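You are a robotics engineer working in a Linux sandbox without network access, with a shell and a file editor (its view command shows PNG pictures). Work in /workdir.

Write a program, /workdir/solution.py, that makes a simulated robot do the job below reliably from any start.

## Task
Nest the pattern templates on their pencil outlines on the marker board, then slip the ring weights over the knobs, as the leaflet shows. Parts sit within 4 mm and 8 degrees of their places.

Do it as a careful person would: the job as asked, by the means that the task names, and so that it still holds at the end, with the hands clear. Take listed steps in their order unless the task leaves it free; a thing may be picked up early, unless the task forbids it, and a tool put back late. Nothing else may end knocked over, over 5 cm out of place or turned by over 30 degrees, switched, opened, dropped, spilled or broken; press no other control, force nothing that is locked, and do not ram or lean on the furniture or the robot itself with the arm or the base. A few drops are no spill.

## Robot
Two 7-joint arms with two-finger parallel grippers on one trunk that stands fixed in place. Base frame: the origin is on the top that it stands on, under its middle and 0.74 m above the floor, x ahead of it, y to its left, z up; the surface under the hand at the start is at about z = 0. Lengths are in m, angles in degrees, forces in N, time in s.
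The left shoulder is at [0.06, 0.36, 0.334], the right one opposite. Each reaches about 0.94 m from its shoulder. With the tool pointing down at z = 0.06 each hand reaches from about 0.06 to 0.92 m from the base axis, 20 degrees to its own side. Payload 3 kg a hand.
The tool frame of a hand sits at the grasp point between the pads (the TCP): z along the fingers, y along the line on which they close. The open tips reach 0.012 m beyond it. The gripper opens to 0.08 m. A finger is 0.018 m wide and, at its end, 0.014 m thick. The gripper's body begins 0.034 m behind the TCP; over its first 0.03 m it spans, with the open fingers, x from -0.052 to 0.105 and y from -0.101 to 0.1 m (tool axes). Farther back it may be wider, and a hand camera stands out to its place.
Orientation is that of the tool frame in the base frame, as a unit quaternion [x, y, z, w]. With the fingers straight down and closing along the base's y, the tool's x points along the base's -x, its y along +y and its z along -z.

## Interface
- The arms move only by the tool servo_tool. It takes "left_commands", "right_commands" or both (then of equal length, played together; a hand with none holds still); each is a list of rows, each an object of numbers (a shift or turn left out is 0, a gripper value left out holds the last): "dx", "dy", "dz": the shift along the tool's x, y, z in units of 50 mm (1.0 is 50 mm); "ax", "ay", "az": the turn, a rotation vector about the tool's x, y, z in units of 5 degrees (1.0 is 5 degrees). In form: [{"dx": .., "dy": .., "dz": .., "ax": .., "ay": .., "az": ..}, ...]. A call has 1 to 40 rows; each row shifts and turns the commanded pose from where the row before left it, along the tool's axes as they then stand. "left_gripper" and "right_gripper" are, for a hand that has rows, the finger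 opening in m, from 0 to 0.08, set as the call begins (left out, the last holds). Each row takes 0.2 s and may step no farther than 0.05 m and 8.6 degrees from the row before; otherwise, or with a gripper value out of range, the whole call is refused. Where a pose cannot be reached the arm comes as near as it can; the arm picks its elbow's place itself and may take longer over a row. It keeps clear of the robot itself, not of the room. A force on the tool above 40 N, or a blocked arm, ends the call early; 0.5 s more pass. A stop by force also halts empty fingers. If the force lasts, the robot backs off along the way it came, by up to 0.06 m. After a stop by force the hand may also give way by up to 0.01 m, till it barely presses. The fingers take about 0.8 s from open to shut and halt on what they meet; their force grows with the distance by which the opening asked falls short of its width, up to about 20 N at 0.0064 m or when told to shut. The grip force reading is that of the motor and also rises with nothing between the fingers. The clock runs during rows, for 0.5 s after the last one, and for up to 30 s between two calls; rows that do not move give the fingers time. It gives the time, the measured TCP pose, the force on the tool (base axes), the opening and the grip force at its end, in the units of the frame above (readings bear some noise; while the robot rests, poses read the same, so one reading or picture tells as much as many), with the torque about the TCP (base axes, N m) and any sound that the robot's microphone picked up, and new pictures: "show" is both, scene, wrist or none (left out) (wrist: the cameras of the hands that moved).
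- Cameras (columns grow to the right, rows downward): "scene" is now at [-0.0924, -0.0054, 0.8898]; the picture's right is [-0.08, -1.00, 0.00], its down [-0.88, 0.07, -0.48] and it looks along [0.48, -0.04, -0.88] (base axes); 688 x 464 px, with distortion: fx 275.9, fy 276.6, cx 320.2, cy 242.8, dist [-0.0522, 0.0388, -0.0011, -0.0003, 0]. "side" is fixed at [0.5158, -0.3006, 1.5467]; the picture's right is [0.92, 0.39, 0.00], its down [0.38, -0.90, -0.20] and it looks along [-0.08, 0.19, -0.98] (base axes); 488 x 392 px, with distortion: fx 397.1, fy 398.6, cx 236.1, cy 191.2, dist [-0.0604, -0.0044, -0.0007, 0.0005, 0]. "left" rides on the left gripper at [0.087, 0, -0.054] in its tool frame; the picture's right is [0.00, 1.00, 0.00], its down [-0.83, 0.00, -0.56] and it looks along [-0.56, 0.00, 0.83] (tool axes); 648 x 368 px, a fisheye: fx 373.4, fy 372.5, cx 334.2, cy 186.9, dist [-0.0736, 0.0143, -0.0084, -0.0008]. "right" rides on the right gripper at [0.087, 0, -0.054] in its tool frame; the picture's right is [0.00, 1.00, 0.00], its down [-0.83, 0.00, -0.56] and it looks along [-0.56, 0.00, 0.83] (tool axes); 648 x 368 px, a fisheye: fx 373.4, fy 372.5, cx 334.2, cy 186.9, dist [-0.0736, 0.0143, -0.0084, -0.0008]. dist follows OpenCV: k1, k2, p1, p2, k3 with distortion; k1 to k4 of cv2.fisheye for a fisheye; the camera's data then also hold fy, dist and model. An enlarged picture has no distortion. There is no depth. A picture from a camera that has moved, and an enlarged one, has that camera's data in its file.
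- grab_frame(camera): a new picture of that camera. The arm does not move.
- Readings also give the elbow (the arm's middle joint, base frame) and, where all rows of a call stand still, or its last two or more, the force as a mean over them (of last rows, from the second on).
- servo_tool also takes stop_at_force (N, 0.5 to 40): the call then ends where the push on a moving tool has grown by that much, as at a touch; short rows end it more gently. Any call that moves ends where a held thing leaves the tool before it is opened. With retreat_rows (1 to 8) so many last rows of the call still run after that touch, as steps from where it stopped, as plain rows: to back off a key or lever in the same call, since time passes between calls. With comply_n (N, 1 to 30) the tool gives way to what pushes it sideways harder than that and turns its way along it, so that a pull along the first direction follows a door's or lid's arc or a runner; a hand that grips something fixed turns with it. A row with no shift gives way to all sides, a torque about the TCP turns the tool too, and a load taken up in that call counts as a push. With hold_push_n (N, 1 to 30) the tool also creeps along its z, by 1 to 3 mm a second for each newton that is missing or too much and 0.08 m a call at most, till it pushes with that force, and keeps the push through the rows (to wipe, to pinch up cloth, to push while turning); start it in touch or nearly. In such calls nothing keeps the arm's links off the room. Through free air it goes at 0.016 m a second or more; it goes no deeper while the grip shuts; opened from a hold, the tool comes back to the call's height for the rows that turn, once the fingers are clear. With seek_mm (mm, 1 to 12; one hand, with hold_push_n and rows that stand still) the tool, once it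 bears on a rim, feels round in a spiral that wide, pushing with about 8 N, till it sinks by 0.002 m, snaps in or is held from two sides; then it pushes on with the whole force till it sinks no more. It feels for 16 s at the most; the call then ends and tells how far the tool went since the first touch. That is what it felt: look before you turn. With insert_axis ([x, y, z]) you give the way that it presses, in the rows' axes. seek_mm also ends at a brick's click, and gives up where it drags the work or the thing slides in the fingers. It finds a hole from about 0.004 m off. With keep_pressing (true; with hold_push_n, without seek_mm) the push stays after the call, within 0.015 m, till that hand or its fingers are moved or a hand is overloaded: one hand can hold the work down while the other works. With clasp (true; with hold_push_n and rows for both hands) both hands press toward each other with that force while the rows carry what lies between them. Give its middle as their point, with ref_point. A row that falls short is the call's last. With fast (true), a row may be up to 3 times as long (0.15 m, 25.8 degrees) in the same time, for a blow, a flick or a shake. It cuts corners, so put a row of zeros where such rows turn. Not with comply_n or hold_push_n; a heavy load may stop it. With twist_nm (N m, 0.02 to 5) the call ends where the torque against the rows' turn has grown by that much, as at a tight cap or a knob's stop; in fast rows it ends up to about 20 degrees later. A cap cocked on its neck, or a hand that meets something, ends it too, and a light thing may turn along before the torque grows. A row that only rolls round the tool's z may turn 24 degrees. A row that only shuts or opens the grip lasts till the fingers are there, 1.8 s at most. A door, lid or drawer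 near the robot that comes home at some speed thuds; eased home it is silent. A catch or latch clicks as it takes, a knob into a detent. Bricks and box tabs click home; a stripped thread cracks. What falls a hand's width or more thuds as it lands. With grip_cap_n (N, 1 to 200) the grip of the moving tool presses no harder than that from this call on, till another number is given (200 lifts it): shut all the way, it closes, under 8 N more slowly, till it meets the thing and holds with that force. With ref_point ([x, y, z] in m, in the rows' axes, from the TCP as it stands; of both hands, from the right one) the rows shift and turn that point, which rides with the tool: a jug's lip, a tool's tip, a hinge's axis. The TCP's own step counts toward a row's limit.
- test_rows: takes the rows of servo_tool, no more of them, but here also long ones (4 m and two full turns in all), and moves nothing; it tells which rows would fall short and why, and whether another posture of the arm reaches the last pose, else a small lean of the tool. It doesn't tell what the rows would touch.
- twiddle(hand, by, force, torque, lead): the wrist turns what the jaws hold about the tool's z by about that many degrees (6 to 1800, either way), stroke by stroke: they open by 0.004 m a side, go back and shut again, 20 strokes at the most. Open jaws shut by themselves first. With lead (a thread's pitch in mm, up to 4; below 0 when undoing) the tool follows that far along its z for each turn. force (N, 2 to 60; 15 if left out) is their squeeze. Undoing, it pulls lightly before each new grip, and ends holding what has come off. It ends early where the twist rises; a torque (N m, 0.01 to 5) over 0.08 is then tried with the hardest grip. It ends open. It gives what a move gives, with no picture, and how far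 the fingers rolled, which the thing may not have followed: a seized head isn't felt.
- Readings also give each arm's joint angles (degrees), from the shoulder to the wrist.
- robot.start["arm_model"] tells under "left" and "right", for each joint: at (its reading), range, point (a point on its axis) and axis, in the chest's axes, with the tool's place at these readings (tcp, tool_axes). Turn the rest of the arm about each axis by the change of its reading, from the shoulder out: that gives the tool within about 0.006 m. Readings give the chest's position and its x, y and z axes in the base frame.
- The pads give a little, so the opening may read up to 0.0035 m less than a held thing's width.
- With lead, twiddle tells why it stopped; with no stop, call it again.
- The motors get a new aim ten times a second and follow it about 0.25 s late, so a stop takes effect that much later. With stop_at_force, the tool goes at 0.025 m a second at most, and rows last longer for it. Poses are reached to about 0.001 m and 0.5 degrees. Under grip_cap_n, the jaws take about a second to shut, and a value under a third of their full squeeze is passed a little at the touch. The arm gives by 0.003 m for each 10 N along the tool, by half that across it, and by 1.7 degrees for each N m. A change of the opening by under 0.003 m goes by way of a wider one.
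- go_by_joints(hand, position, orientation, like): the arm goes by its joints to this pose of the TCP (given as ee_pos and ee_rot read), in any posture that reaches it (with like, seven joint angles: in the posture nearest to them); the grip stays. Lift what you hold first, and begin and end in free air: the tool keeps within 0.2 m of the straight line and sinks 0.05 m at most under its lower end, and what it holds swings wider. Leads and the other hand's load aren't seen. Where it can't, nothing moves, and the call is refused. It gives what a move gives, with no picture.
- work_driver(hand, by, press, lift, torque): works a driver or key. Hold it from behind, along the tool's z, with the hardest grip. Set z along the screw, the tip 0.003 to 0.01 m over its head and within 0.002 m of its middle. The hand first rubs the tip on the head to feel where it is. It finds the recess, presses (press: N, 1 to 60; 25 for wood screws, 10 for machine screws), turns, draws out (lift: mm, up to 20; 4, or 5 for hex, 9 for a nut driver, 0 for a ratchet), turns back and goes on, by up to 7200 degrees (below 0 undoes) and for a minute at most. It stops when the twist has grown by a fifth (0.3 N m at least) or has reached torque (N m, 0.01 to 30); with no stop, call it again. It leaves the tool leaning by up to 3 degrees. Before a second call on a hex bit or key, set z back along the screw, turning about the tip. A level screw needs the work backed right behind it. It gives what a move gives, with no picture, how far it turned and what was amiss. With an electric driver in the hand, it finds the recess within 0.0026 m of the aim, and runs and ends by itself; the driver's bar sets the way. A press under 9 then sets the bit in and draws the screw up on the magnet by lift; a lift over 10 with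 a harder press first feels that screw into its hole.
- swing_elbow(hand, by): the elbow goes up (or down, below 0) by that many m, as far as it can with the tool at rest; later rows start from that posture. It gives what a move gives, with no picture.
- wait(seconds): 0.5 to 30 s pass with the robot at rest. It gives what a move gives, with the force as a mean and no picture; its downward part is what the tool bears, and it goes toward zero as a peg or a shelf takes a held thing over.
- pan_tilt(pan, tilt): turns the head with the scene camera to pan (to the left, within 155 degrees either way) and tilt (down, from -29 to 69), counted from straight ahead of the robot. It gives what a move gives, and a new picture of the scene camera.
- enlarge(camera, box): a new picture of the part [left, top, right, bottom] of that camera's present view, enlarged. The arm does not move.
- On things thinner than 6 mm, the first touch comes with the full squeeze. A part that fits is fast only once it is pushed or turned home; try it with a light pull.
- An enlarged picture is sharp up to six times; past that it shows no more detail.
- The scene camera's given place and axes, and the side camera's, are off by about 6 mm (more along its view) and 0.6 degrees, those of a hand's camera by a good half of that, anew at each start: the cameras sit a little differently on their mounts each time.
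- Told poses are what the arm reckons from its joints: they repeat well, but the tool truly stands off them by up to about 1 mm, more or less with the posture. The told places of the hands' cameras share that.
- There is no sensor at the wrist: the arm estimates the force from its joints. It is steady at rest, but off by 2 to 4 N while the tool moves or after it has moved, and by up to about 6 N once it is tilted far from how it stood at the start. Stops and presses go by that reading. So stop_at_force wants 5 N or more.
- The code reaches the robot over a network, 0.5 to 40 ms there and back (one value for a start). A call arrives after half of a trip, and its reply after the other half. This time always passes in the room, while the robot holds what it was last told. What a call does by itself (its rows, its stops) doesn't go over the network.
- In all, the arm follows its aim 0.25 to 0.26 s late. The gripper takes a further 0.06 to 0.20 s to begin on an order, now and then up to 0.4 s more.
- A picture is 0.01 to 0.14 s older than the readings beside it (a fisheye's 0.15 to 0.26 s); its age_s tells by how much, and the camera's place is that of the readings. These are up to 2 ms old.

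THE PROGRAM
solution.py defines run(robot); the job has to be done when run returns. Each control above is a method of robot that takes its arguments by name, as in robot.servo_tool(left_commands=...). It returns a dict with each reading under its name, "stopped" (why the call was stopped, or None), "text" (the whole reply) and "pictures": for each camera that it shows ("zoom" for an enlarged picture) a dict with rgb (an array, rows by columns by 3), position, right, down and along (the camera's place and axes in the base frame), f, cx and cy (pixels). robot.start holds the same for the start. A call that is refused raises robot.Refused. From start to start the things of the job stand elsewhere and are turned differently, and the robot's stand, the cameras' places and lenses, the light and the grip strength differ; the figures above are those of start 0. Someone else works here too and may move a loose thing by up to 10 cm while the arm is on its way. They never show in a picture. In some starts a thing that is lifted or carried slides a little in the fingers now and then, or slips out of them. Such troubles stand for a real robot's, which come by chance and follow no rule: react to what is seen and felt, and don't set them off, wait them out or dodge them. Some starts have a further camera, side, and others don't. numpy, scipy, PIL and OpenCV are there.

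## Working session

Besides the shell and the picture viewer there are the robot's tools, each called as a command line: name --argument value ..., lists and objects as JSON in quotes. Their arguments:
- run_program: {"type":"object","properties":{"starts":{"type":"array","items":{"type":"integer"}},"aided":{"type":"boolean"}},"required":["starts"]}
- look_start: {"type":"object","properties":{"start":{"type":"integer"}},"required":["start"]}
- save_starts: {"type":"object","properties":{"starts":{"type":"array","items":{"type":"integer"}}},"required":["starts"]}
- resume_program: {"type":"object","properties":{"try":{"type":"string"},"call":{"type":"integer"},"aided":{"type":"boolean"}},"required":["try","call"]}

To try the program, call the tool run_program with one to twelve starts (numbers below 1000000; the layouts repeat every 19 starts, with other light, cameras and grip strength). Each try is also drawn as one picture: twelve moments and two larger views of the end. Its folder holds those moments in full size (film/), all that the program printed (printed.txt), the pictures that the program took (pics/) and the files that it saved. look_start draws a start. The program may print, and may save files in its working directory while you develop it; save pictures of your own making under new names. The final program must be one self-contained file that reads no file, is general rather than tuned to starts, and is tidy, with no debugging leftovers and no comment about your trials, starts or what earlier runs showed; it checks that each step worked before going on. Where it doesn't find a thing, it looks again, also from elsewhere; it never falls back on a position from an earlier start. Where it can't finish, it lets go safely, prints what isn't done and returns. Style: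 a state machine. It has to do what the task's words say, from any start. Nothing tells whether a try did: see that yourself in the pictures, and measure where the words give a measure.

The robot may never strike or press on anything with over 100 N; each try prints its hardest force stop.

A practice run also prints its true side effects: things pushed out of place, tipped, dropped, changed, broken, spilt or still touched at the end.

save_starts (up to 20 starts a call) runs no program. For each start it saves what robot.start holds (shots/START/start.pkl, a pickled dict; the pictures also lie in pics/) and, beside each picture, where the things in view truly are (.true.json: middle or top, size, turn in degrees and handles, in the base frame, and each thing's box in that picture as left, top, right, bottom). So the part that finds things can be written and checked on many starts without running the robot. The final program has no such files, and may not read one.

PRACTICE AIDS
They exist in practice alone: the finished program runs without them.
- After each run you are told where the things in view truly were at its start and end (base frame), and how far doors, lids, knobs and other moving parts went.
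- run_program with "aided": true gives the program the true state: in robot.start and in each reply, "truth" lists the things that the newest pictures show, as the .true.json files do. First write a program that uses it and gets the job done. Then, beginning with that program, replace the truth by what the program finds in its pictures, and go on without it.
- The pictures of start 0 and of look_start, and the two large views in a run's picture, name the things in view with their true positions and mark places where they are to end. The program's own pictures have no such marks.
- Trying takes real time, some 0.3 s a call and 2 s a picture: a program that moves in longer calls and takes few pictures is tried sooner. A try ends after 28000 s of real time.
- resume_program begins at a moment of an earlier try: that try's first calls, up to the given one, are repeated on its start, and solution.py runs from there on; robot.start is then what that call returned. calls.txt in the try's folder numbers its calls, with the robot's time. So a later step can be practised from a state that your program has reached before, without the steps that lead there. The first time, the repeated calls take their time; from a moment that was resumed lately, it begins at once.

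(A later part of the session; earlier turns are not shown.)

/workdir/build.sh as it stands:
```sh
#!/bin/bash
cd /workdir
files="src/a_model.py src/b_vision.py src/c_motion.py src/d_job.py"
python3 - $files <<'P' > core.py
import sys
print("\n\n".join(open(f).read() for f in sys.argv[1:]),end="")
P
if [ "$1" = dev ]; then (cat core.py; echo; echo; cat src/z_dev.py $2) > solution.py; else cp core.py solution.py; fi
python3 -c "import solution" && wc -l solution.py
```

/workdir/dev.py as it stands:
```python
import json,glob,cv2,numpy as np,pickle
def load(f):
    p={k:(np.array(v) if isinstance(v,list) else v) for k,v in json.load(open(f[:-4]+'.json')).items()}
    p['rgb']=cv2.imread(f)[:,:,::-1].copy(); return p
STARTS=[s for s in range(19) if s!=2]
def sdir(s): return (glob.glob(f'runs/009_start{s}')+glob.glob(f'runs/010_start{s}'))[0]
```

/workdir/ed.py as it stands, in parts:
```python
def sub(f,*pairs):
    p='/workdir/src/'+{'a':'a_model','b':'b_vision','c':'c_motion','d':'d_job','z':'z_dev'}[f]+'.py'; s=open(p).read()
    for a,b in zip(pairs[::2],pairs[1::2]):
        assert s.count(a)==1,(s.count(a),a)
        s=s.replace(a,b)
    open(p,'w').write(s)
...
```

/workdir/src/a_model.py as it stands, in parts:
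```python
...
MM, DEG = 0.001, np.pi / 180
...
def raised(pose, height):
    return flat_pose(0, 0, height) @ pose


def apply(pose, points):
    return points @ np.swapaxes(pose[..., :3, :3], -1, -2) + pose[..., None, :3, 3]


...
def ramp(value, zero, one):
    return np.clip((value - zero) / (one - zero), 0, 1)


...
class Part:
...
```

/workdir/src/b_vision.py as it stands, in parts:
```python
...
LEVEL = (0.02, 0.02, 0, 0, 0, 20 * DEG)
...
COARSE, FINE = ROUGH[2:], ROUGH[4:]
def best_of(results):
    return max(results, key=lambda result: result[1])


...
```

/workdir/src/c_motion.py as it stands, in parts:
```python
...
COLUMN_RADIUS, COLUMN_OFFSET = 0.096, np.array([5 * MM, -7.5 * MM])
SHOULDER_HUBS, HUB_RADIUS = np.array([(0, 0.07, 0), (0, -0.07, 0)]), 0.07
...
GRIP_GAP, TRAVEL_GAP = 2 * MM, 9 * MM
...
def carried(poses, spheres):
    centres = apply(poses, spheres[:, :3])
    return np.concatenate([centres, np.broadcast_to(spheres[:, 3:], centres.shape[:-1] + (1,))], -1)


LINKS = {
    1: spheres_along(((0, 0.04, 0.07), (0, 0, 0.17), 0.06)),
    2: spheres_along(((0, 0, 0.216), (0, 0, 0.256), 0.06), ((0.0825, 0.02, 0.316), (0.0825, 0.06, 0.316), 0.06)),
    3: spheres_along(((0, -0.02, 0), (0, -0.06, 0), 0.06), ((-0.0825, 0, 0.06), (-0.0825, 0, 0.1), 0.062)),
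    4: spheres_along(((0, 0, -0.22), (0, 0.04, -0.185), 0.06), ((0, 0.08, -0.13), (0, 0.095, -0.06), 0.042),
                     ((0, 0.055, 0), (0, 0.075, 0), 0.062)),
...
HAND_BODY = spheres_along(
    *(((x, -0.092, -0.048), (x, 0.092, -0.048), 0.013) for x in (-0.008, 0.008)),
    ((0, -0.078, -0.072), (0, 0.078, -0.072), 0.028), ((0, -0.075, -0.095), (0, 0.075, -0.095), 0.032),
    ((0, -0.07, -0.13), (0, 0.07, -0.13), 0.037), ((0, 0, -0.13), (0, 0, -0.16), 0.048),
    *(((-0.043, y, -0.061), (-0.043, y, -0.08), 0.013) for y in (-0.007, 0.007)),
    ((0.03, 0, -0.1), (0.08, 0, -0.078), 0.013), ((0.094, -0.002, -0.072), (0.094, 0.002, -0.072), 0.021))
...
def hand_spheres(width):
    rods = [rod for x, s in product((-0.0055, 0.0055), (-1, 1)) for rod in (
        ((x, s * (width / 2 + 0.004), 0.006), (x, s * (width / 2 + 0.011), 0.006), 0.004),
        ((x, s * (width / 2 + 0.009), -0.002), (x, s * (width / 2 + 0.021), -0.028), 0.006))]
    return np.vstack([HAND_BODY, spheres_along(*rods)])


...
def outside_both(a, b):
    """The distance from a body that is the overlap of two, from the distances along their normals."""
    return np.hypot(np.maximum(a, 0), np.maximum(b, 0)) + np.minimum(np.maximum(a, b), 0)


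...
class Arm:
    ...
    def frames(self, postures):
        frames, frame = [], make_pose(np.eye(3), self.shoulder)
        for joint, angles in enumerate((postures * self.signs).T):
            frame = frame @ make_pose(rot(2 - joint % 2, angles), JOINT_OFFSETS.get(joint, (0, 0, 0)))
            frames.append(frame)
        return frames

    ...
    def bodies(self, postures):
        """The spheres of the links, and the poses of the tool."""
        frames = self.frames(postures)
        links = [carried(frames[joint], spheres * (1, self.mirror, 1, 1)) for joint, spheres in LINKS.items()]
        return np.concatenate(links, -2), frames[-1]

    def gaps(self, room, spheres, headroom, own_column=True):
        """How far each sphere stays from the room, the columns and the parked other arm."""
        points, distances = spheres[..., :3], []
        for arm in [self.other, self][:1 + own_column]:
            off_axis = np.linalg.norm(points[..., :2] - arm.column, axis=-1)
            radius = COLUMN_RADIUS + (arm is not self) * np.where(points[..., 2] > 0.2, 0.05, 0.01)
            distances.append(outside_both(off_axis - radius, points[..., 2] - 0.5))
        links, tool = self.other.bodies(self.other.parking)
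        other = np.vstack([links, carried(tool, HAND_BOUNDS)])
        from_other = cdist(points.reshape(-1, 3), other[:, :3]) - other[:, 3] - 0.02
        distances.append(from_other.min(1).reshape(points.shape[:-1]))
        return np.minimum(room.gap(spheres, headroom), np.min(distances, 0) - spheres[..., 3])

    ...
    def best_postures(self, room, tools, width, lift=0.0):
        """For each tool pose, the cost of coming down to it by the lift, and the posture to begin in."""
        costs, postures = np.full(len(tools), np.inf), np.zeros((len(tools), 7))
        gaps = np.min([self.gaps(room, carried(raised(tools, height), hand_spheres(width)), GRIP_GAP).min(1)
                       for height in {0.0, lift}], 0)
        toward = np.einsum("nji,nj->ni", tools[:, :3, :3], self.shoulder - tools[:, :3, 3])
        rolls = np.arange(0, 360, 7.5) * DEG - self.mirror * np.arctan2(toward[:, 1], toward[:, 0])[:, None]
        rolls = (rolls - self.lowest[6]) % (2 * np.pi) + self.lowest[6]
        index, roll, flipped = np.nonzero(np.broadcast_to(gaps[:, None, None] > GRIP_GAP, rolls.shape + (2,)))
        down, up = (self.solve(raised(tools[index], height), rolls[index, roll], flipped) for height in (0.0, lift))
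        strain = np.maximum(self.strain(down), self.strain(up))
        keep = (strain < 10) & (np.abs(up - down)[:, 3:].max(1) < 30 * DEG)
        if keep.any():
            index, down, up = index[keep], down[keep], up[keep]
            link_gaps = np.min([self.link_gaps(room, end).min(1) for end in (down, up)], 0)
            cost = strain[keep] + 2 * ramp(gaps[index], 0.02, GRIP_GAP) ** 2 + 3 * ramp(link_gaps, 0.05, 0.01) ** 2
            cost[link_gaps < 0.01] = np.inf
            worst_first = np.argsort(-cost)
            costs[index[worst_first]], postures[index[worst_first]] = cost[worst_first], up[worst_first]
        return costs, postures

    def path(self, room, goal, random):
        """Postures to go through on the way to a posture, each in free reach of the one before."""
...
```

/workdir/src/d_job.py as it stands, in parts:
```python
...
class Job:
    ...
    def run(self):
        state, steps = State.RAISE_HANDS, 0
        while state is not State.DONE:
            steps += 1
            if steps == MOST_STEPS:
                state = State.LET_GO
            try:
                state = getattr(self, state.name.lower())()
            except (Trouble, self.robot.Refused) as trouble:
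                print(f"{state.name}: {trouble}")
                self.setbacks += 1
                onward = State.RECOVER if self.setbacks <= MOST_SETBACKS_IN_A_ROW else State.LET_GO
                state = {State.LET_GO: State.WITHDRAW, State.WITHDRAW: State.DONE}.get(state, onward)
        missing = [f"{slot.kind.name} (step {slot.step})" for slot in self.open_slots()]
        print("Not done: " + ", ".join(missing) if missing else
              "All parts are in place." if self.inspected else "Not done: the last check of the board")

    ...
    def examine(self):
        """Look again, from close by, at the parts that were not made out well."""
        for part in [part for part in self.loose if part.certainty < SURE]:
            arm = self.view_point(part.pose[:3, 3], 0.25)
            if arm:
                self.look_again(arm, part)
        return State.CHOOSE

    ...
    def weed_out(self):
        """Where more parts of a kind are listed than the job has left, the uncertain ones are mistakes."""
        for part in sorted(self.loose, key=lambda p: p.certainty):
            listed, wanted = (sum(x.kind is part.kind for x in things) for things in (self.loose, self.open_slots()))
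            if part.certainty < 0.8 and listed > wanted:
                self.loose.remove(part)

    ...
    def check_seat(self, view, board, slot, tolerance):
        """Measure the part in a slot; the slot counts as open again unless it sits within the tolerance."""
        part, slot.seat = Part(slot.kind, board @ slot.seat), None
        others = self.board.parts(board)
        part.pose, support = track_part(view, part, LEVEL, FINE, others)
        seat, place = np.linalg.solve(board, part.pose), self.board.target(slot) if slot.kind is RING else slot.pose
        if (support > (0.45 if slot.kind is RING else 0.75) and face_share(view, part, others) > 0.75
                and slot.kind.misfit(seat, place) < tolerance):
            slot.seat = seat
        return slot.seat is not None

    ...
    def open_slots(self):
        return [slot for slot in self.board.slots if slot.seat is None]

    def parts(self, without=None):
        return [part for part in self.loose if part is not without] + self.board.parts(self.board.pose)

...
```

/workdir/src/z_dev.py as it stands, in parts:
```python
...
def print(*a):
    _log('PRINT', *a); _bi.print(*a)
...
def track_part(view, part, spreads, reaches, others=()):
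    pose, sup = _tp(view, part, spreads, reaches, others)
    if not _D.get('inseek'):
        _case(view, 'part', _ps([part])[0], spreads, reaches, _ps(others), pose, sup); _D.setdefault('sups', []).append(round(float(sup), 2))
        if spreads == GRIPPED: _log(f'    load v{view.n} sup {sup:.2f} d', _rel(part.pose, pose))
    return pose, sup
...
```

```bash
cd /workdir && cat > /tmp/q2.py <<'E'
import sys; sys.path.insert(0,'/workdir')
from vc import *
rows=pickle.load(open('/tmp/goes.pkl','rb'))
np.set_printoptions(precision=0,suppress=True,linewidth=200)
out={}
for i,r in enumerate(rows):
    arm=r[-1]; q=np.radians(r[3])[None]
    links,tool=arm.bodies(q); hand=carried(tool,hand_spheres(0.024))[0]; links=links[0]
    col=np.linalg.norm(hand[:,:2]-arm.column,axis=1)-COLUMN_RADIUS-hand[:,3]
    fore=links[-len(LINKS[4])-len(LINKS[5]):]
    hubs=apply(arm.frames(q)[0],SHOULDER_HUBS)[0]
    fh=(np.linalg.norm(fore[:,None,:3]-hubs,axis=-1).min(1)-fore[:,3]-HUB_RADIUS)
    fc=np.linalg.norm(fore[:,:2]-arm.shoulder[:2],axis=1)-fore[:,3]
    lean=np.degrees(np.arccos(-tool[0,2,2]))
    key=(r[1],tuple(np.round(r[3]/2)))
    o=out.setdefault(key,dict(ok=0,no=0,r=r,col=col.min()*1000,which=col.argmin(),fh=fh.min()*1000,lean=lean,rad=np.hypot(*r[6][:2])*1000,pt=(hand[col.argmin(),:3]-(*arm.shoulder[:2],0))*1000))
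    o['no' if r[4] else 'ok']+=1
for o in sorted(out.values(),key=lambda o:o['col']):
    if o['col']<32 or (o['no'] and not o['ok']): print(o['r'][0],o['r'][1][0],o['r'][3],'tcp',o['r'][6]*1000,'rad %.0f col %.0f #%d fh %.0f lean %.0f'%(o['rad'],o['col'],o['which'],o['fh'],o['lean']),o['pt'],'ok',o['ok'],'no',o['no'])
print(len(HAND_BODY))
E
python3 /tmp/q2.py | sed 's/  */ /g'
```

```text
024_start52 r [-11. 4. -21. 171. -12. 58. -3.] tcp [ 78. -88. -259.] rad 117 col 1 #95 fh 94 lean 53 [ 77. -63. 76.] ok 0 no 8
022_start25 r [ 51. 6. 27. 168. 1. 60. 3.] tcp [ 15. 126. -259.] rad 126 col 2 #64 fh 84 lean 53 [ 17. 126. 193.] ok 1 no 0
026_start20002 r [101. 26. -72. 167. 38. 71. -20.] tcp [ 111. 61. -259.] rad 127 col 2 #64 fh 68 lean 53 [112. 59. 193.] ok 0 no 4
026_start20002 r [ 73. 9. -53. 168. 21. 61. -5.] tcp [ 111. 61. -259.] rad 127 col 2 #64 fh 72 lean 53 [112. 59. 193.] ok 0 no 4
026_start20002 r [-46. 9. 57. 169. 2. 58. 10.] tcp [ 111. 61. -259.] rad 127 col 2 #64 fh 53 lean 53 [112. 59. 193.] ok 0 no 4
026_start20002 r [ 8. 5. 7. 169. 11. 59. 2.] tcp [ 111. 61. -259.] rad 127 col 2 #64 fh 111 lean 53 [112. 59. 193.] ok 0 no 4
026_start20002 r [ 6. 6. 28. 168. -10. 60. 2.] tcp [ 111. 61. -259.] rad 127 col 2 #65 fh 70 lean 53 [111. 63. 193.] ok 1 no 0
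024_start51 r [-14. 2. 7. 171. 12. 54. 2.] tcp [ 136. 9. -264.] rad 136 col 3 #64 fh 101 lean 47 [125. 11. 188.] ok 1 no 0
024_start52 r [-59. 4. 19. 170. -11. 59. 0.] tcp [ 78. -88. -259.] rad 117 col 3 #65 fh 68 lean 53 [ 79. -86. 193.] ok 1 no 0
023_start33 r [ 44. 7. -2. 166. -11. 63. -2.] tcp [ 111. 62. -257.] rad 127 col 3 #95 fh 113 lean 57 [88. 69. 79.] ok 1 no 0
025_start5011 r [-11. 4. -21. 171. -12. 58. -3.] tcp [ 79. -89. -259.] rad 120 col 4 #95 fh 95 lean 53 [ 79. -65. 76.] ok 0 no 4
022_start32 r [ 37. 3. -29. 170. -0. 54. -2.] tcp [ 137. 12. -264.] rad 138 col 4 #65 fh 91 lean 47 [126. 12. 188.] ok 1 no 0
026_start20011 r [-36. 4. -16. 171. -12. 58. -3.] tcp [ 45. -108. -259.] rad 117 col 4 #95 fh 100 lean 53 [ 53. -85. 76.] ok 0 no 4
025_start2008 r [ 33. 3. -26. 170. -0. 54. -2.] tcp [ 138. 10. -264.] rad 138 col 4 #65 fh 94 lean 47 [126. 10. 188.] ok 1 no 0
026_start20001 r [-21. 3. 22. 170. 0. 54. 2.] tcp [ 138. 10. -264.] rad 138 col 4 #64 fh 80 lean 47 [126. 8. 188.] ok 1 no 0
021_start14 r [ 46. 8. -4. 166. -11. 63. -2.] tcp [ 113. 62. -257.] rad 129 col 5 #95 fh 116 lean 57 [90. 69. 79.] ok 1 no 0
025_start5011 r [-57. 5. 18. 170. -11. 59. 0.] tcp [ 79. -89. -259.] rad 120 col 5 #65 fh 72 lean 53 [ 81. -88. 193.] ok 2 no 0
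026_start20011 r [-25. 7. -55. 171. 21. 60. -4.] tcp [ 45. -108. -259.] rad 117 col 5 #64 fh 59 lean 53 [ 42. -109. 193.] ok 1 no 0
023_start41 l [132. 2. -50. 171. -12. 51. 1.] tcp [ 50. -143. -264.] rad 151 col 5 #64 fh 63 lean 44 [ 41. -124. 186.] ok 1 no 0
023_start42 r [-32. 5. -30. 170. -1. 59. -3.] tcp [ 44. -108. -259.] rad 117 col 6 #65 fh 90 lean 53 [ 46. -108. 193.] ok 1 no 0
023_start33 r [-51. 4. 12. 170. -11. 59. -0.] tcp [ 78. -91. -259.] rad 120 col 6 #65 fh 78 lean 53 [ 80. -90. 193.] ok 1 no 0
025_start5011 r [ 43. 8. -1. 166. -11. 63. -2.] tcp [ 113. 64. -257.] rad 130 col 6 #95 fh 114 lean 57 [90. 71. 79.] ok 1 no 0
026_start20011 r [-75. 4. 6. 169. 0. 59. 1.] tcp [ 45. -108. -259.] rad 117 col 6 #65 fh 99 lean 53 [ 47. -109. 193.] ok 1 no 0
024_start52 r [ 40. 8. 1. 166. -10. 63. -1.] tcp [ 112. 65. -257.] rad 130 col 7 #95 fh 112 lean 57 [89. 73. 79.] ok 2 no 0
023_start44 r [ 10. 16. 56. 165. -8. 64. 14.] tcp [ 17. 129. -257.] rad 130 col 8 #86 fh 66 lean 57 [ 35. 112. 79.] ok 1 no 0
026_start20005 r [ 61. 8. 8. 166. 0. 64. 1.] tcp [ 41. 118. -257.] rad 125 col 9 #84 fh 120 lean 57 [ 53. 105. 79.] ok 1 no 0
024_start55 r [ 61. 8. 7. 166. 0. 64. 1.] tcp [ 42. 118. -257.] rad 125 col 9 #84 fh 120 lean 57 [ 54. 105. 79.] ok 1 no 0
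024_start50 r [-15. 5. -1. 169. -11. 59. -2.] tcp [ 112. -59. -259.] rad 126 col 9 #65 fh 97 lean 53 [113. -57. 193.] ok 1 no 0
022_start32 r [-36. 5. -21. 169. -0. 59. -2.] tcp [ 58. -106. -259.] rad 121 col 9 #65 fh 105 lean 53 [ 60. -106. 193.] ok 1 no 0
021_start31 r [-18. 8. -27. 167. 21. 64. -2.] tcp [ 113. -61. -257.] rad 128 col 10 #86 fh 108 lean 57 [ 89. -63. 79.] ok 1 no 0
026_start20011 r [-39. 3. -0. 170. -11. 55. -1.] tcp [ 87. -99. -264.] rad 132 col 10 #65 fh 90 lean 49 [ 82. -94. 188.] ok 1 no 0
026_start20012 r [-49. 3. 52. 169. 1. 56. 3.] tcp [ 144. 17. -257.] rad 144 col 10 #64 fh 56 lean 47 [132. 15. 195.] ok 1 no 0
023_start41 r [ 75. 44. -78. 168. 40. 70. -42.] tcp [ 105. -86. -251.] rad 136 col 10 #65 fh 58 lean 49 [ 99. -79. 201.] ok 1 no 0
021_start23 r [-73. 7. 14. 167. -10. 63. 1.] tcp [ 47. -111. -257.] rad 120 col 11 #95 fh 91 lean 57 [ 59. -90. 79.] ok 1 no 0
021_start6 r [ 10. 16. 56. 165. -8. 64. 15.] tcp [ 18. 132. -257.] rad 133 col 11 #86 fh 69 lean 57 [ 35. 114. 79.] ok 1 no 0
021_start24 r [-45. 3. 47. 169. 0. 56. 3.] tcp [ 144. 15. -257.] rad 145 col 11 #64 fh 60 lean 47 [133. 13. 195.] ok 2 no 0
026_start20001 l [ 17. 11. -16. 166. 126. -11. -25.] tcp [ 189. 112. -266.] rad 220 col 11 #49 fh 60 lean 12 [125. 73. 195.] ok 1 no 0
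021_start5 r [-47. 3. 50. 169. 1. 56. 3.] tcp [ 145. 17. -257.] rad 146 col 12 #64 fh 59 lean 47 [133. 15. 195.] ok 1 no 0
025_start2008 r [-40. 5. -17. 168. -0. 60. -2.] tcp [ 62. -107. -259.] rad 124 col 12 #65 fh 112 lean 53 [ 64. -107. 193.] ok 1 no 0
024_start54 r [ 8. 3. 38. 168. 0. 56. 3.] tcp [ 97. 114. -258.] rad 149 col 12 #64 fh 72 lean 47 [ 90. 104. 193.] ok 1 no 0
022_start25 r [ 50. 3. 24. 167. 0. 61. 5.] tcp [ 34. 136. -249.] rad 141 col 12 #64 fh 92 lean 51 [ 30. 134. 203.] ok 1 no 0
021_start24 r [ 52. 6. 15. 166. 0. 61. 2.] tcp [ 46. 130. -259.] rad 137 col 12 #64 fh 108 lean 53 [ 48. 130. 193.] ok 1 no 0
026_start20001 r [-36. 5. -21. 168. -0. 60. -2.] tcp [ 60. -109. -259.] rad 125 col 13 #65 fh 108 lean 53 [ 63. -109. 193.] ok 1 no 0
023_start36 r [ 38. 10. 33. 165. -9. 65. 5.] tcp [ 44. 122. -257.] rad 130 col 13 #93 fh 85 lean 57 [ 27. 118. 79.] ok 1 no 0
025_start2008 r [ 30. 6. -29. 168. 10. 57. 2.] tcp [ 140. 11. -265.] rad 140 col 13 #64 fh 102 lean 50 [135. 17. 188.] ok 1 no 0
026_start20009 r [140. -54. -68. 170. -43. 82. 33.] tcp [ 21. 183. -175.] rad 184 col 13 #65 fh 20 lean 30 [ 19. 137. 268.] ok 1 no 0
025_start5011 r [-82. 4. 20. 171. -23. 59. -1.] tcp [ 18. -127. -259.] rad 128 col 14 #95 fh 46 lean 53 [ 26. -104. 76.] ok 1 no 0
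023_start38 r [-13. 5. -5. 168. -11. 60. -2.] tcp [ 114. -65. -259.] rad 131 col 14 #65 fh 105 lean 53 [115. -63. 193.] ok 1 no 0
023_start35 r [ 76. 3. -32. 168. 11. 56. 0.] tcp [ 97. 116. -259.] rad 151 col 14 #64 fh 95 lean 47 [ 88. 108. 193.] ok 1 no 0
026_start20004 r [ 8. 3. 38. 168. 1. 56. 3.] tcp [ 98. 116. -259.] rad 151 col 14 #64 fh 74 lean 47 [ 91. 106. 193.] ok 1 no 0
022_start19 r [-14. 5. -4. 168. -11. 60. -2.] tcp [ 115. -65. -259.] rad 131 col 14 #65 fh 105 lean 53 [116. -63. 193.] ok 1 no 0
022_start5 r [ 53. 7. 13. 166. 0. 61. 2.] tcp [ 48. 131. -259.] rad 139 col 14 #64 fh 112 lean 53 [ 50. 131. 193.] ok 1 no 0
024_start51 r [-70. 5. 7. 168. 0. 60. 1.] tcp [ 60. -111. -259.] rad 126 col 14 #65 fh 106 lean 53 [ 62. -111. 193.] ok 1 no 0
026_start20012 r [ 50. 7. 17. 166. 0. 61. 3.] tcp [ 46. 132. -259.] rad 139 col 14 #64 fh 108 lean 53 [ 48. 132. 193.] ok 1 no 0
026_start20010 l [ 69. 4. 1. 167. 0. 55. 0.] tcp [ 51. -143. -264.] rad 152 col 15 #65 fh 117 lean 47 [ 49. -132. 188.] ok 1 no 0
021_start5 r [ 85. 7. -20. 166. 10. 61. -1.] tcp [ 48. 132. -259.] rad 140 col 15 #64 fh 122 lean 53 [ 50. 131. 193.] ok 1 no 0
025_start11017 r [ 66. 3. -14. 167. -0. 57. -1.] tcp [ 97. 118. -259.] rad 153 col 15 #65 fh 121 lean 47 [ 88. 110. 193.] ok 1 no 0
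025_start1007 r [-11. 5. -6. 168. -11. 60. -2.] tcp [ 116. -65. -259.] rad 133 col 16 #65 fh 109 lean 53 [117. -64. 193.] ok 1 no 0
023_start34 r [-58. 2. 18. 169. 0. 56. 1.] tcp [ 111. -91. -259.] rad 143 col 16 #65 fh 88 lean 47 [103. -82. 193.] ok 1 no 0
023_start41 l [ 35. 5. 30. 167. 1. 55. 4.] tcp [ 51. -144. -264.] rad 153 col 16 #65 fh 85 lean 47 [ 48. -133. 188.] ok 1 no 0
022_start22 l [ 68. 4. 3. 167. 0. 55. 0.] tcp [ 51. -145. -264.] rad 153 col 16 #65 fh 117 lean 47 [ 49. -133. 188.] ok 2 no 0
021_start14 r [-20. 8. -22. 166. -1. 63. -4.] tcp [ 84. -94. -257.] rad 126 col 17 #95 fh 121 lean 57 [ 92. -71. 79.] ok 1 no 0
024_start53 r [-48. 2. 7. 169. 0. 56. 0.] tcp [ 111. -93. -259.] rad 144 col 17 #65 fh 101 lean 47 [103. -84. 193.] ok 1 no 0
022_start21 r [134. -43. -59. 171. -35. 75. 25.] tcp [ 20. 186. -176.] rad 187 col 17 #65 fh 35 lean 30 [ 18. 141. 268.] ok 2 no 0
026_start20011 r [-33. 3. 7. 169. -9. 53. -1.] tcp [ 127. -77. -267.] rad 149 col 17 #65 fh 88 lean 45 [113. -71. 184.] ok 1 no 0
026_start20007 r [-10. 5. -8. 168. -11. 60. -3.] tcp [ 117. -67. -259.] rad 135 col 17 #65 fh 111 lean 53 [118. -65. 193.] ok 1 no 0
023_start43 r [ 80. 7. -16. 166. 10. 61. -0.] tcp [ 47. 135. -259.] rad 143 col 17 #64 fh 129 lean 53 [ 49. 135. 193.] ok 1 no 0
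026_start20007 r [-12. -43. 58. 170. 35. 75. -23.] tcp [ 146. 119. -175.] rad 188 col 18 #64 fh 57 lean 30 [108. 94. 268.] ok 1 no 0
026_start20003 r [-31. 2. -9. 168. -0. 56. -1.] tcp [ 111. -96. -259.] rad 147 col 20 #65 fh 121 lean 47 [103. -87. 193.] ok 1 no 0
025_start8014 r [-31. 2. -9. 168. -0. 56. -1.] tcp [ 111. -96. -259.] rad 147 col 20 #65 fh 122 lean 47 [104. -87. 193.] ok 1 no 0
025_start1007 r [ 54. 3. -19. 168. 11. 54. 6.] tcp [ 119. 106. -264.] rad 159 col 20 #64 fh 110 lean 45 [101. 105. 187.] ok 1 no 0
024_start55 r [ 62. 7. 5. 164. -0. 65. -3.] tcp [ 51. 130. -252.] rad 140 col 21 #65 fh 129 lean 56 [ 57. 135. 200.] ok 1 no 0
023_start43 r [ 84. 4. -75. 170. -25. 53. -10.] tcp [ 164. -39. -257.] rad 168 col 21 #31 fh 30 lean 47 [128. 51. 115.] ok 1 no 0
023_start36 r [ 44. 7. 31. 164. -13. 67. 5.] tcp [ 55. 132. -245.] rad 143 col 21 #95 fh 84 lean 57 [ 31. 126. 89.] ok 1 no 0
023_start38 r [ 34. 5. 7. 166. 0. 56. 1.] tcp [ 119. 106. -264.] rad 159 col 22 #64 fh 117 lean 47 [111. 97. 188.] ok 1 no 0
026_start20007 r [ 35. 5. 5. 166. 0. 56. 1.] tcp [ 120. 105. -264.] rad 159 col 22 #64 fh 119 lean 47 [112. 96. 188.] ok 1 no 0
022_start22 r [-104. -52. 66. 170. 44. 82. -27.] tcp [ 126. -132. -175.] rad 182 col 23 #64 fh 51 lean 30 [101. -94. 268.] ok 2 no 0
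026_start20006 r [ 39. 8. 23. 164. -10. 62. 2.] tcp [ 78. 126. -259.] rad 148 col 23 #65 fh 94 lean 53 [ 76. 128. 193.] ok 1 no 0
021_start5 r [ 56. 5. -38. 168. -37. 51. -10.] tcp [ 195. -15. -264.] rad 196 col 23 #31 fh 68 lean 47 [128. 54. 108.] ok 1 no 0
022_start19 r [ 34. 5. 7. 166. 0. 56. 1.] tcp [ 119. 106. -264.] rad 160 col 23 #64 fh 118 lean 47 [112. 98. 188.] ok 1 no 0
022_start30 l [-65. 0. -7. 168. 1. 62. -2.] tcp [ 45. 131. -244.] rad 139 col 23 #64 fh 124 lean 51 [ 43. 128. 208.] ok 1 no 0
024_start56 r [ 60. 7. -9. 165. 10. 61. 1.] tcp [ 76. 128. -259.] rad 149 col 24 #64 fh 143 lean 53 [ 78. 127. 193.] ok 1 no 0
024_start47 l [-93. -3. -9. 170. 13. 61. 1.] tcp [ 2. 144. -240.] rad 144 col 24 #65 fh 111 lean 49 [ -1. 133. 212.] ok 1 no 0
022_start26 r [ 31. 9. 33. 166. 24. 56. 9.] tcp [ 3. 171. -264.] rad 171 col 24 #16 fh 106 lean 53 [ 83. 115. 105.] ok 1 no 0
026_start20010 l [ 65. 5. 4. 166. -2. 56. 3.] tcp [ 61. -151. -265.] rad 162 col 24 #65 fh 120 lean 47 [ 54. -140. 187.] ok 1 no 0
021_start18 r [ 34. 8. 20. 164. 1. 62. 3.] tcp [ 78. 128. -259.] rad 150 col 25 #64 fh 114 lean 53 [ 80. 128. 193.] ok 1 no 0
026_start20011 r [ 19. 57. -74. 162. 60. 97. -34.] tcp [ 72. -120. -262.] rad 139 col 25 #86 fh 92 lean 53 [ 50. -109. 73.] ok 1 no 0
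023_start37 r [ 63. 7. -3. 164. -0. 62. -0.] tcp [ 76. 129. -259.] rad 150 col 25 #65 fh 137 lean 53 [ 75. 131. 193.] ok 1 no 0
022_start22 r [-27. 5. -14. 167. -0. 55. -2.] tcp [ 112. -106. -264.] rad 154 col 27 #65 fh 123 lean 47 [104. -97. 188.] ok 1 no 0
022_start21 r [122. -42. -59. 171. -27. 69. 38.] tcp [ 34. 192. -175.] rad 195 col 27 #64 fh 40 lean 30 [ 13. 151. 268.] ok 1 no 0
025_start9015 l [-58. -14. -7. 170. 8. 71. 7.] tcp [ 92. 122. -195.] rad 152 col 27 #65 fh 117 lean 47 [ 87. 111. 257.] ok 1 no 0
023_start41 r [-26. 5. -15. 167. -0. 56. -2.] tcp [ 111. -107. -264.] rad 154 col 27 #65 fh 122 lean 47 [104. -98. 188.] ok 1 no 0
026_start20010 r [-26. 5. -16. 167. -0. 56. -2.] tcp [ 111. -107. -264.] rad 154 col 28 #65 fh 121 lean 47 [104. -98. 188.] ok 1 no 0
024_start45 r [131. -52. -69. 170. -36. 74. 48.] tcp [ 19. 193. -175.] rad 194 col 28 #64 fh 25 lean 30 [ -2. 153. 268.] ok 1 no 0
026_start20002 r [ 92. 23. -62. 161. 33. 71. -17.] tcp [ 127. 84. -260.] rad 152 col 29 #86 fh 102 lean 55 [122. 60. 75.] ok 1 no 0
025_start10016 r [-28. 5. -14. 167. -0. 56. -2.] tcp [ 113. -107. -264.] rad 156 col 29 #65 fh 125 lean 47 [106. -98. 188.] ok 1 no 0
022_start21 r [ 55. 8. 7. 166. 22. 59. 4.] tcp [ 21. 158. -264.] rad 159 col 29 #86 fh 134 lean 53 [ 28. 134. 70.] ok 1 no 0
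023_start40 r [ 63. 8. 1. 165. 22. 59. 3.] tcp [ 21. 158. -264.] rad 159 col 30 #86 fh 142 lean 53 [ 30. 135. 70.] ok 2 no 0
026_start20009 r [ 62. 8. 2. 165. 22. 59. 3.] tcp [ 21. 158. -264.] rad 160 col 30 #86 fh 141 lean 53 [ 29. 135. 70.] ok 1 no 0
024_start48 r [-33. 3. -10. 167. -0. 57. -1.] tcp [ 114. -108. -259.] rad 157 col 30 #65 fh 130 lean 47 [107. -99. 193.] ok 1 no 0
026_start20012 r [ 38. 5. -16. 165. -0. 58. -2.] tcp [ 157. 55. -259.] rad 167 col 31 #65 fh 131 lean 47 [146. 52. 193.] ok 1 no 0
022_start26 r [132. -52. -70. 170. -36. 74. 49.] tcp [ 19. 196. -175.] rad 197 col 31 #64 fh 26 lean 30 [ -2. 156. 268.] ok 1 no 0
023_start36 r [-92. 3. 21. 169. -11. 53. -7.] tcp [ 34. -150. -264.] rad 154 col 31 #65 fh 70 lean 45 [ 20. -140. 187.] ok 1 no 0
021_start24 r [ 41. 5. -20. 165. -0. 58. -2.] tcp [ 158. 54. -259.] rad 167 col 31 #65 fh 127 lean 47 [147. 51. 193.] ok 1 no 0
023_start41 r [ 80. 45. -79. 168. 50. 62. -52.] tcp [ 154. -90. -265.] rad 178 col 31 #65 fh 59 lean 35 [119. -88. 182.] ok 1 no 0
021_start14 l [ 37. 5. 16. 165. 0. 58. 2.] tcp [ 96. -140. -259.] rad 169 col 32 #65 fh 115 lean 47 [ 90. -130. 193.] ok 2 no 0
66/tmp/q2.py:14: RuntimeWarning: invalid value encountered in arccos
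  lean=np.degrees(np.arccos(-tool[0,2,2]))
```

```bash
cd /workdir && cat ed.py && cat > /tmp/e.py <<'E'
import sys; sys.path.insert(0,'/workdir')
from ed import *
sub('c','''    def gaps(self, room, spheres, headroom, own_column=True):
        """How far each sphere stays from the room, the columns and the parked other arm."""
        points, distances = spheres[..., :3], []
        for arm in [self.other, self][:1 + own_column]:
            off_axis = np.linalg.norm(points[..., :2] - arm.column, axis=-1)
            radius = COLUMN_RADIUS + (arm is not self) * np.where(points[..., 2] > 0.2, 0.05, 0.01)
            distances.append(outside_both(off_axis - radius, points[..., 2] - 0.5))
''','''    def from_column(self, points, margin=0.0):
        off_axis = np.linalg.norm(points[..., :2] - self.column, axis=-1)
        return outside_both(off_axis - COLUMN_RADIUS - margin, points[..., 2] - 0.5)

    def gaps(self, room, spheres, headroom, own_column=True):
        """How far each sphere stays from the room, the columns and the parked other arm."""
        points = spheres[..., :3]
        distances = [self.other.from_column(points, np.where(points[..., 2] > 0.2, 0.05, 0.01))]
        if own_column:
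            distances.append(self.from_column(points))
''',
'''        gaps = np.min([self.gaps(room, carried(raised(tools, height), hand_spheres(width)), GRIP_GAP).min(1)
                       for height in {0.0, lift}], 0)
''','''        hands = np.hstack([carried(raised(tools, height), hand_spheres(width)) for height in {0.0, lift}])
        gaps = self.gaps(room, hands, GRIP_GAP).min(1)
        tightness = (2 * ramp(gaps, 0.02, GRIP_GAP) ** 2
                     + 3 * ramp((self.from_column(hands) - hands[..., 3]).min(1), 7 * MM, GRIP_GAP))
''',
'''strain[keep] + 2 * ramp(gaps[index], 0.02, GRIP_GAP) ** 2 + 3''','''strain[keep] + tightness[index] + 3''')
sub('d','''        part.pose, support = track_part(view, part, LEVEL, FINE, others)
        seat, place''','''        part.pose, support = best_of(track_part(view, part, LEVEL, reaches, others) for reaches in (FINE, FINE[-1:]))
        seat, place''',
'''        """Look again, from close by, at the parts that were not made out well."""
        for part in''','''        """Look from close by at the parts that were not made out well, and for a missing one in the next slot."""
        self.loose += [Part(slot.kind, self.board.pose @ slot.pose, 0.0)
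                       for slot in self.open_slots()[:1] if self.surplus(slot.kind) < 0]
        for part in''',
'''            listed, wanted = (sum(x.kind is part.kind for x in things) for things in (self.loose, self.open_slots()))
            if part.certainty < 0.8 and listed > wanted:
''','''            if part.certainty < 0.8 and self.surplus(part.kind) > 0:
''',
'''    def parts(self, without=None):
''','''    def surplus(self, kind):
        """How many more loose parts of a kind are listed than the job has left."""
        return sum(part.kind is kind for part in self.loose) - sum(slot.kind is kind for slot in self.open_slots())

    def parts(self, without=None):
''',
'''"""Where more parts of a kind are listed than the job has left, the uncertain ones are mistakes."""''',
'''"""Where too many parts of a kind are listed, the uncertain ones are mistakes."""''',
'''            except (Trouble, self.robot.Refused) as trouble:
                print''','''            except (Trouble, self.robot.Refused, ValueError, cv2.error) as trouble:
                print''')
E
python3 /tmp/e.py && ./build.sh dev && awk 'length>120' src/[a-d]*.py; sed -n 1,60p src/a_model.py; grep -n "def run\|except" src/z_dev.py
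```

```text
def sub(f,*pairs):
    p='/workdir/src/'+{'a':'a_model','b':'b_vision','c':'c_motion','d':'d_job','z':'z_dev'}[f]+'.py'; s=open(p).read()
    for a,b in zip(pairs[::2],pairs[1::2]):
        assert s.count(a)==1,(s.count(a),a)
        s=s.replace(a,b)
    open(p,'w').write(s)
def between(f,a,b,new):
    p='/workdir/src/'+{'a':'a_model','b':'b_vision','c':'c_motion','d':'d_job','z':'z_dev'}[f]+'.py'; s=open(p).read()
    assert s.count(a)==1,(s.count(a),a)
    i=s.index(a); j=s.index(b,i) if b else len(s)
    open(p,'w').write(s[:i]+new+s[j:])
2002 solution.py
"""Nest the pattern templates on the marker board, then slip the ring weights over the knobs.

The hand cameras are calibrated on the board's pencil outlines. Each part is then found, measured
where it lies, in the fingers and in its place, and moved along paths that are checked against a
model of the room. Lengths are in metres and angles in radians; poses are 4 x 4 matrices.
"""
from dataclasses import dataclass, replace
from enum import Enum, auto
from itertools import product

import cv2
import numpy as np
from scipy.ndimage import gaussian_filter1d
from scipy.sparse.csgraph import dijkstra
from scipy.spatial.distance import cdist
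from scipy.spatial.transform import Rotation

MM, DEG = 0.001, np.pi / 180


class Trouble(Exception):
    """A step did not work."""


# ---------------------------------------------------------------------------------------- geometry

def rot(axis, angle):
    """Rotation matrices about the x (0), y (1) or z (2) axis."""
    angle = np.asarray(angle, float)
    matrix = np.zeros(angle.shape + (3, 3))
    i, j = (axis + 1) % 3, (axis + 2) % 3
    matrix[..., axis, axis] = 1
    matrix[..., i, i] = matrix[..., j, j] = np.cos(angle)
    matrix[..., j, i] = np.sin(angle)
    matrix[..., i, j] = -np.sin(angle)
    return matrix


def make_pose(rotation, position=(0, 0, 0)):
    pose = np.zeros(np.shape(rotation)[:-2] + (4, 4))
    pose[..., :3, :3], pose[..., :3, 3], pose[..., 3, 3] = rotation, position, 1
    return pose


def flat_pose(x, y, z=0.0, yaw=0.0):
    return make_pose(rot(2, yaw), (x, y, z))


def hand_down(yaw, lean):
    """The tool pointing down with its camera toward yaw and its top leaning away from the camera."""
    return make_pose(rot(2, yaw) @ rot(1, -np.asarray(lean)) @ np.diag([1.0, -1, -1]))


def nudge(change):
    """The poses given by shifts along, and then turns about, x, y and z."""
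    change = np.asarray(change)
    return make_pose(rot(0, change[..., 3]) @ rot(1, change[..., 4]) @ rot(2, change[..., 5]), change[..., :3])


def raised(pose, height):
17:            except s.Refused as e:
101:def run(robot):
104:    except Exception: print(_tb.format_exc())
```

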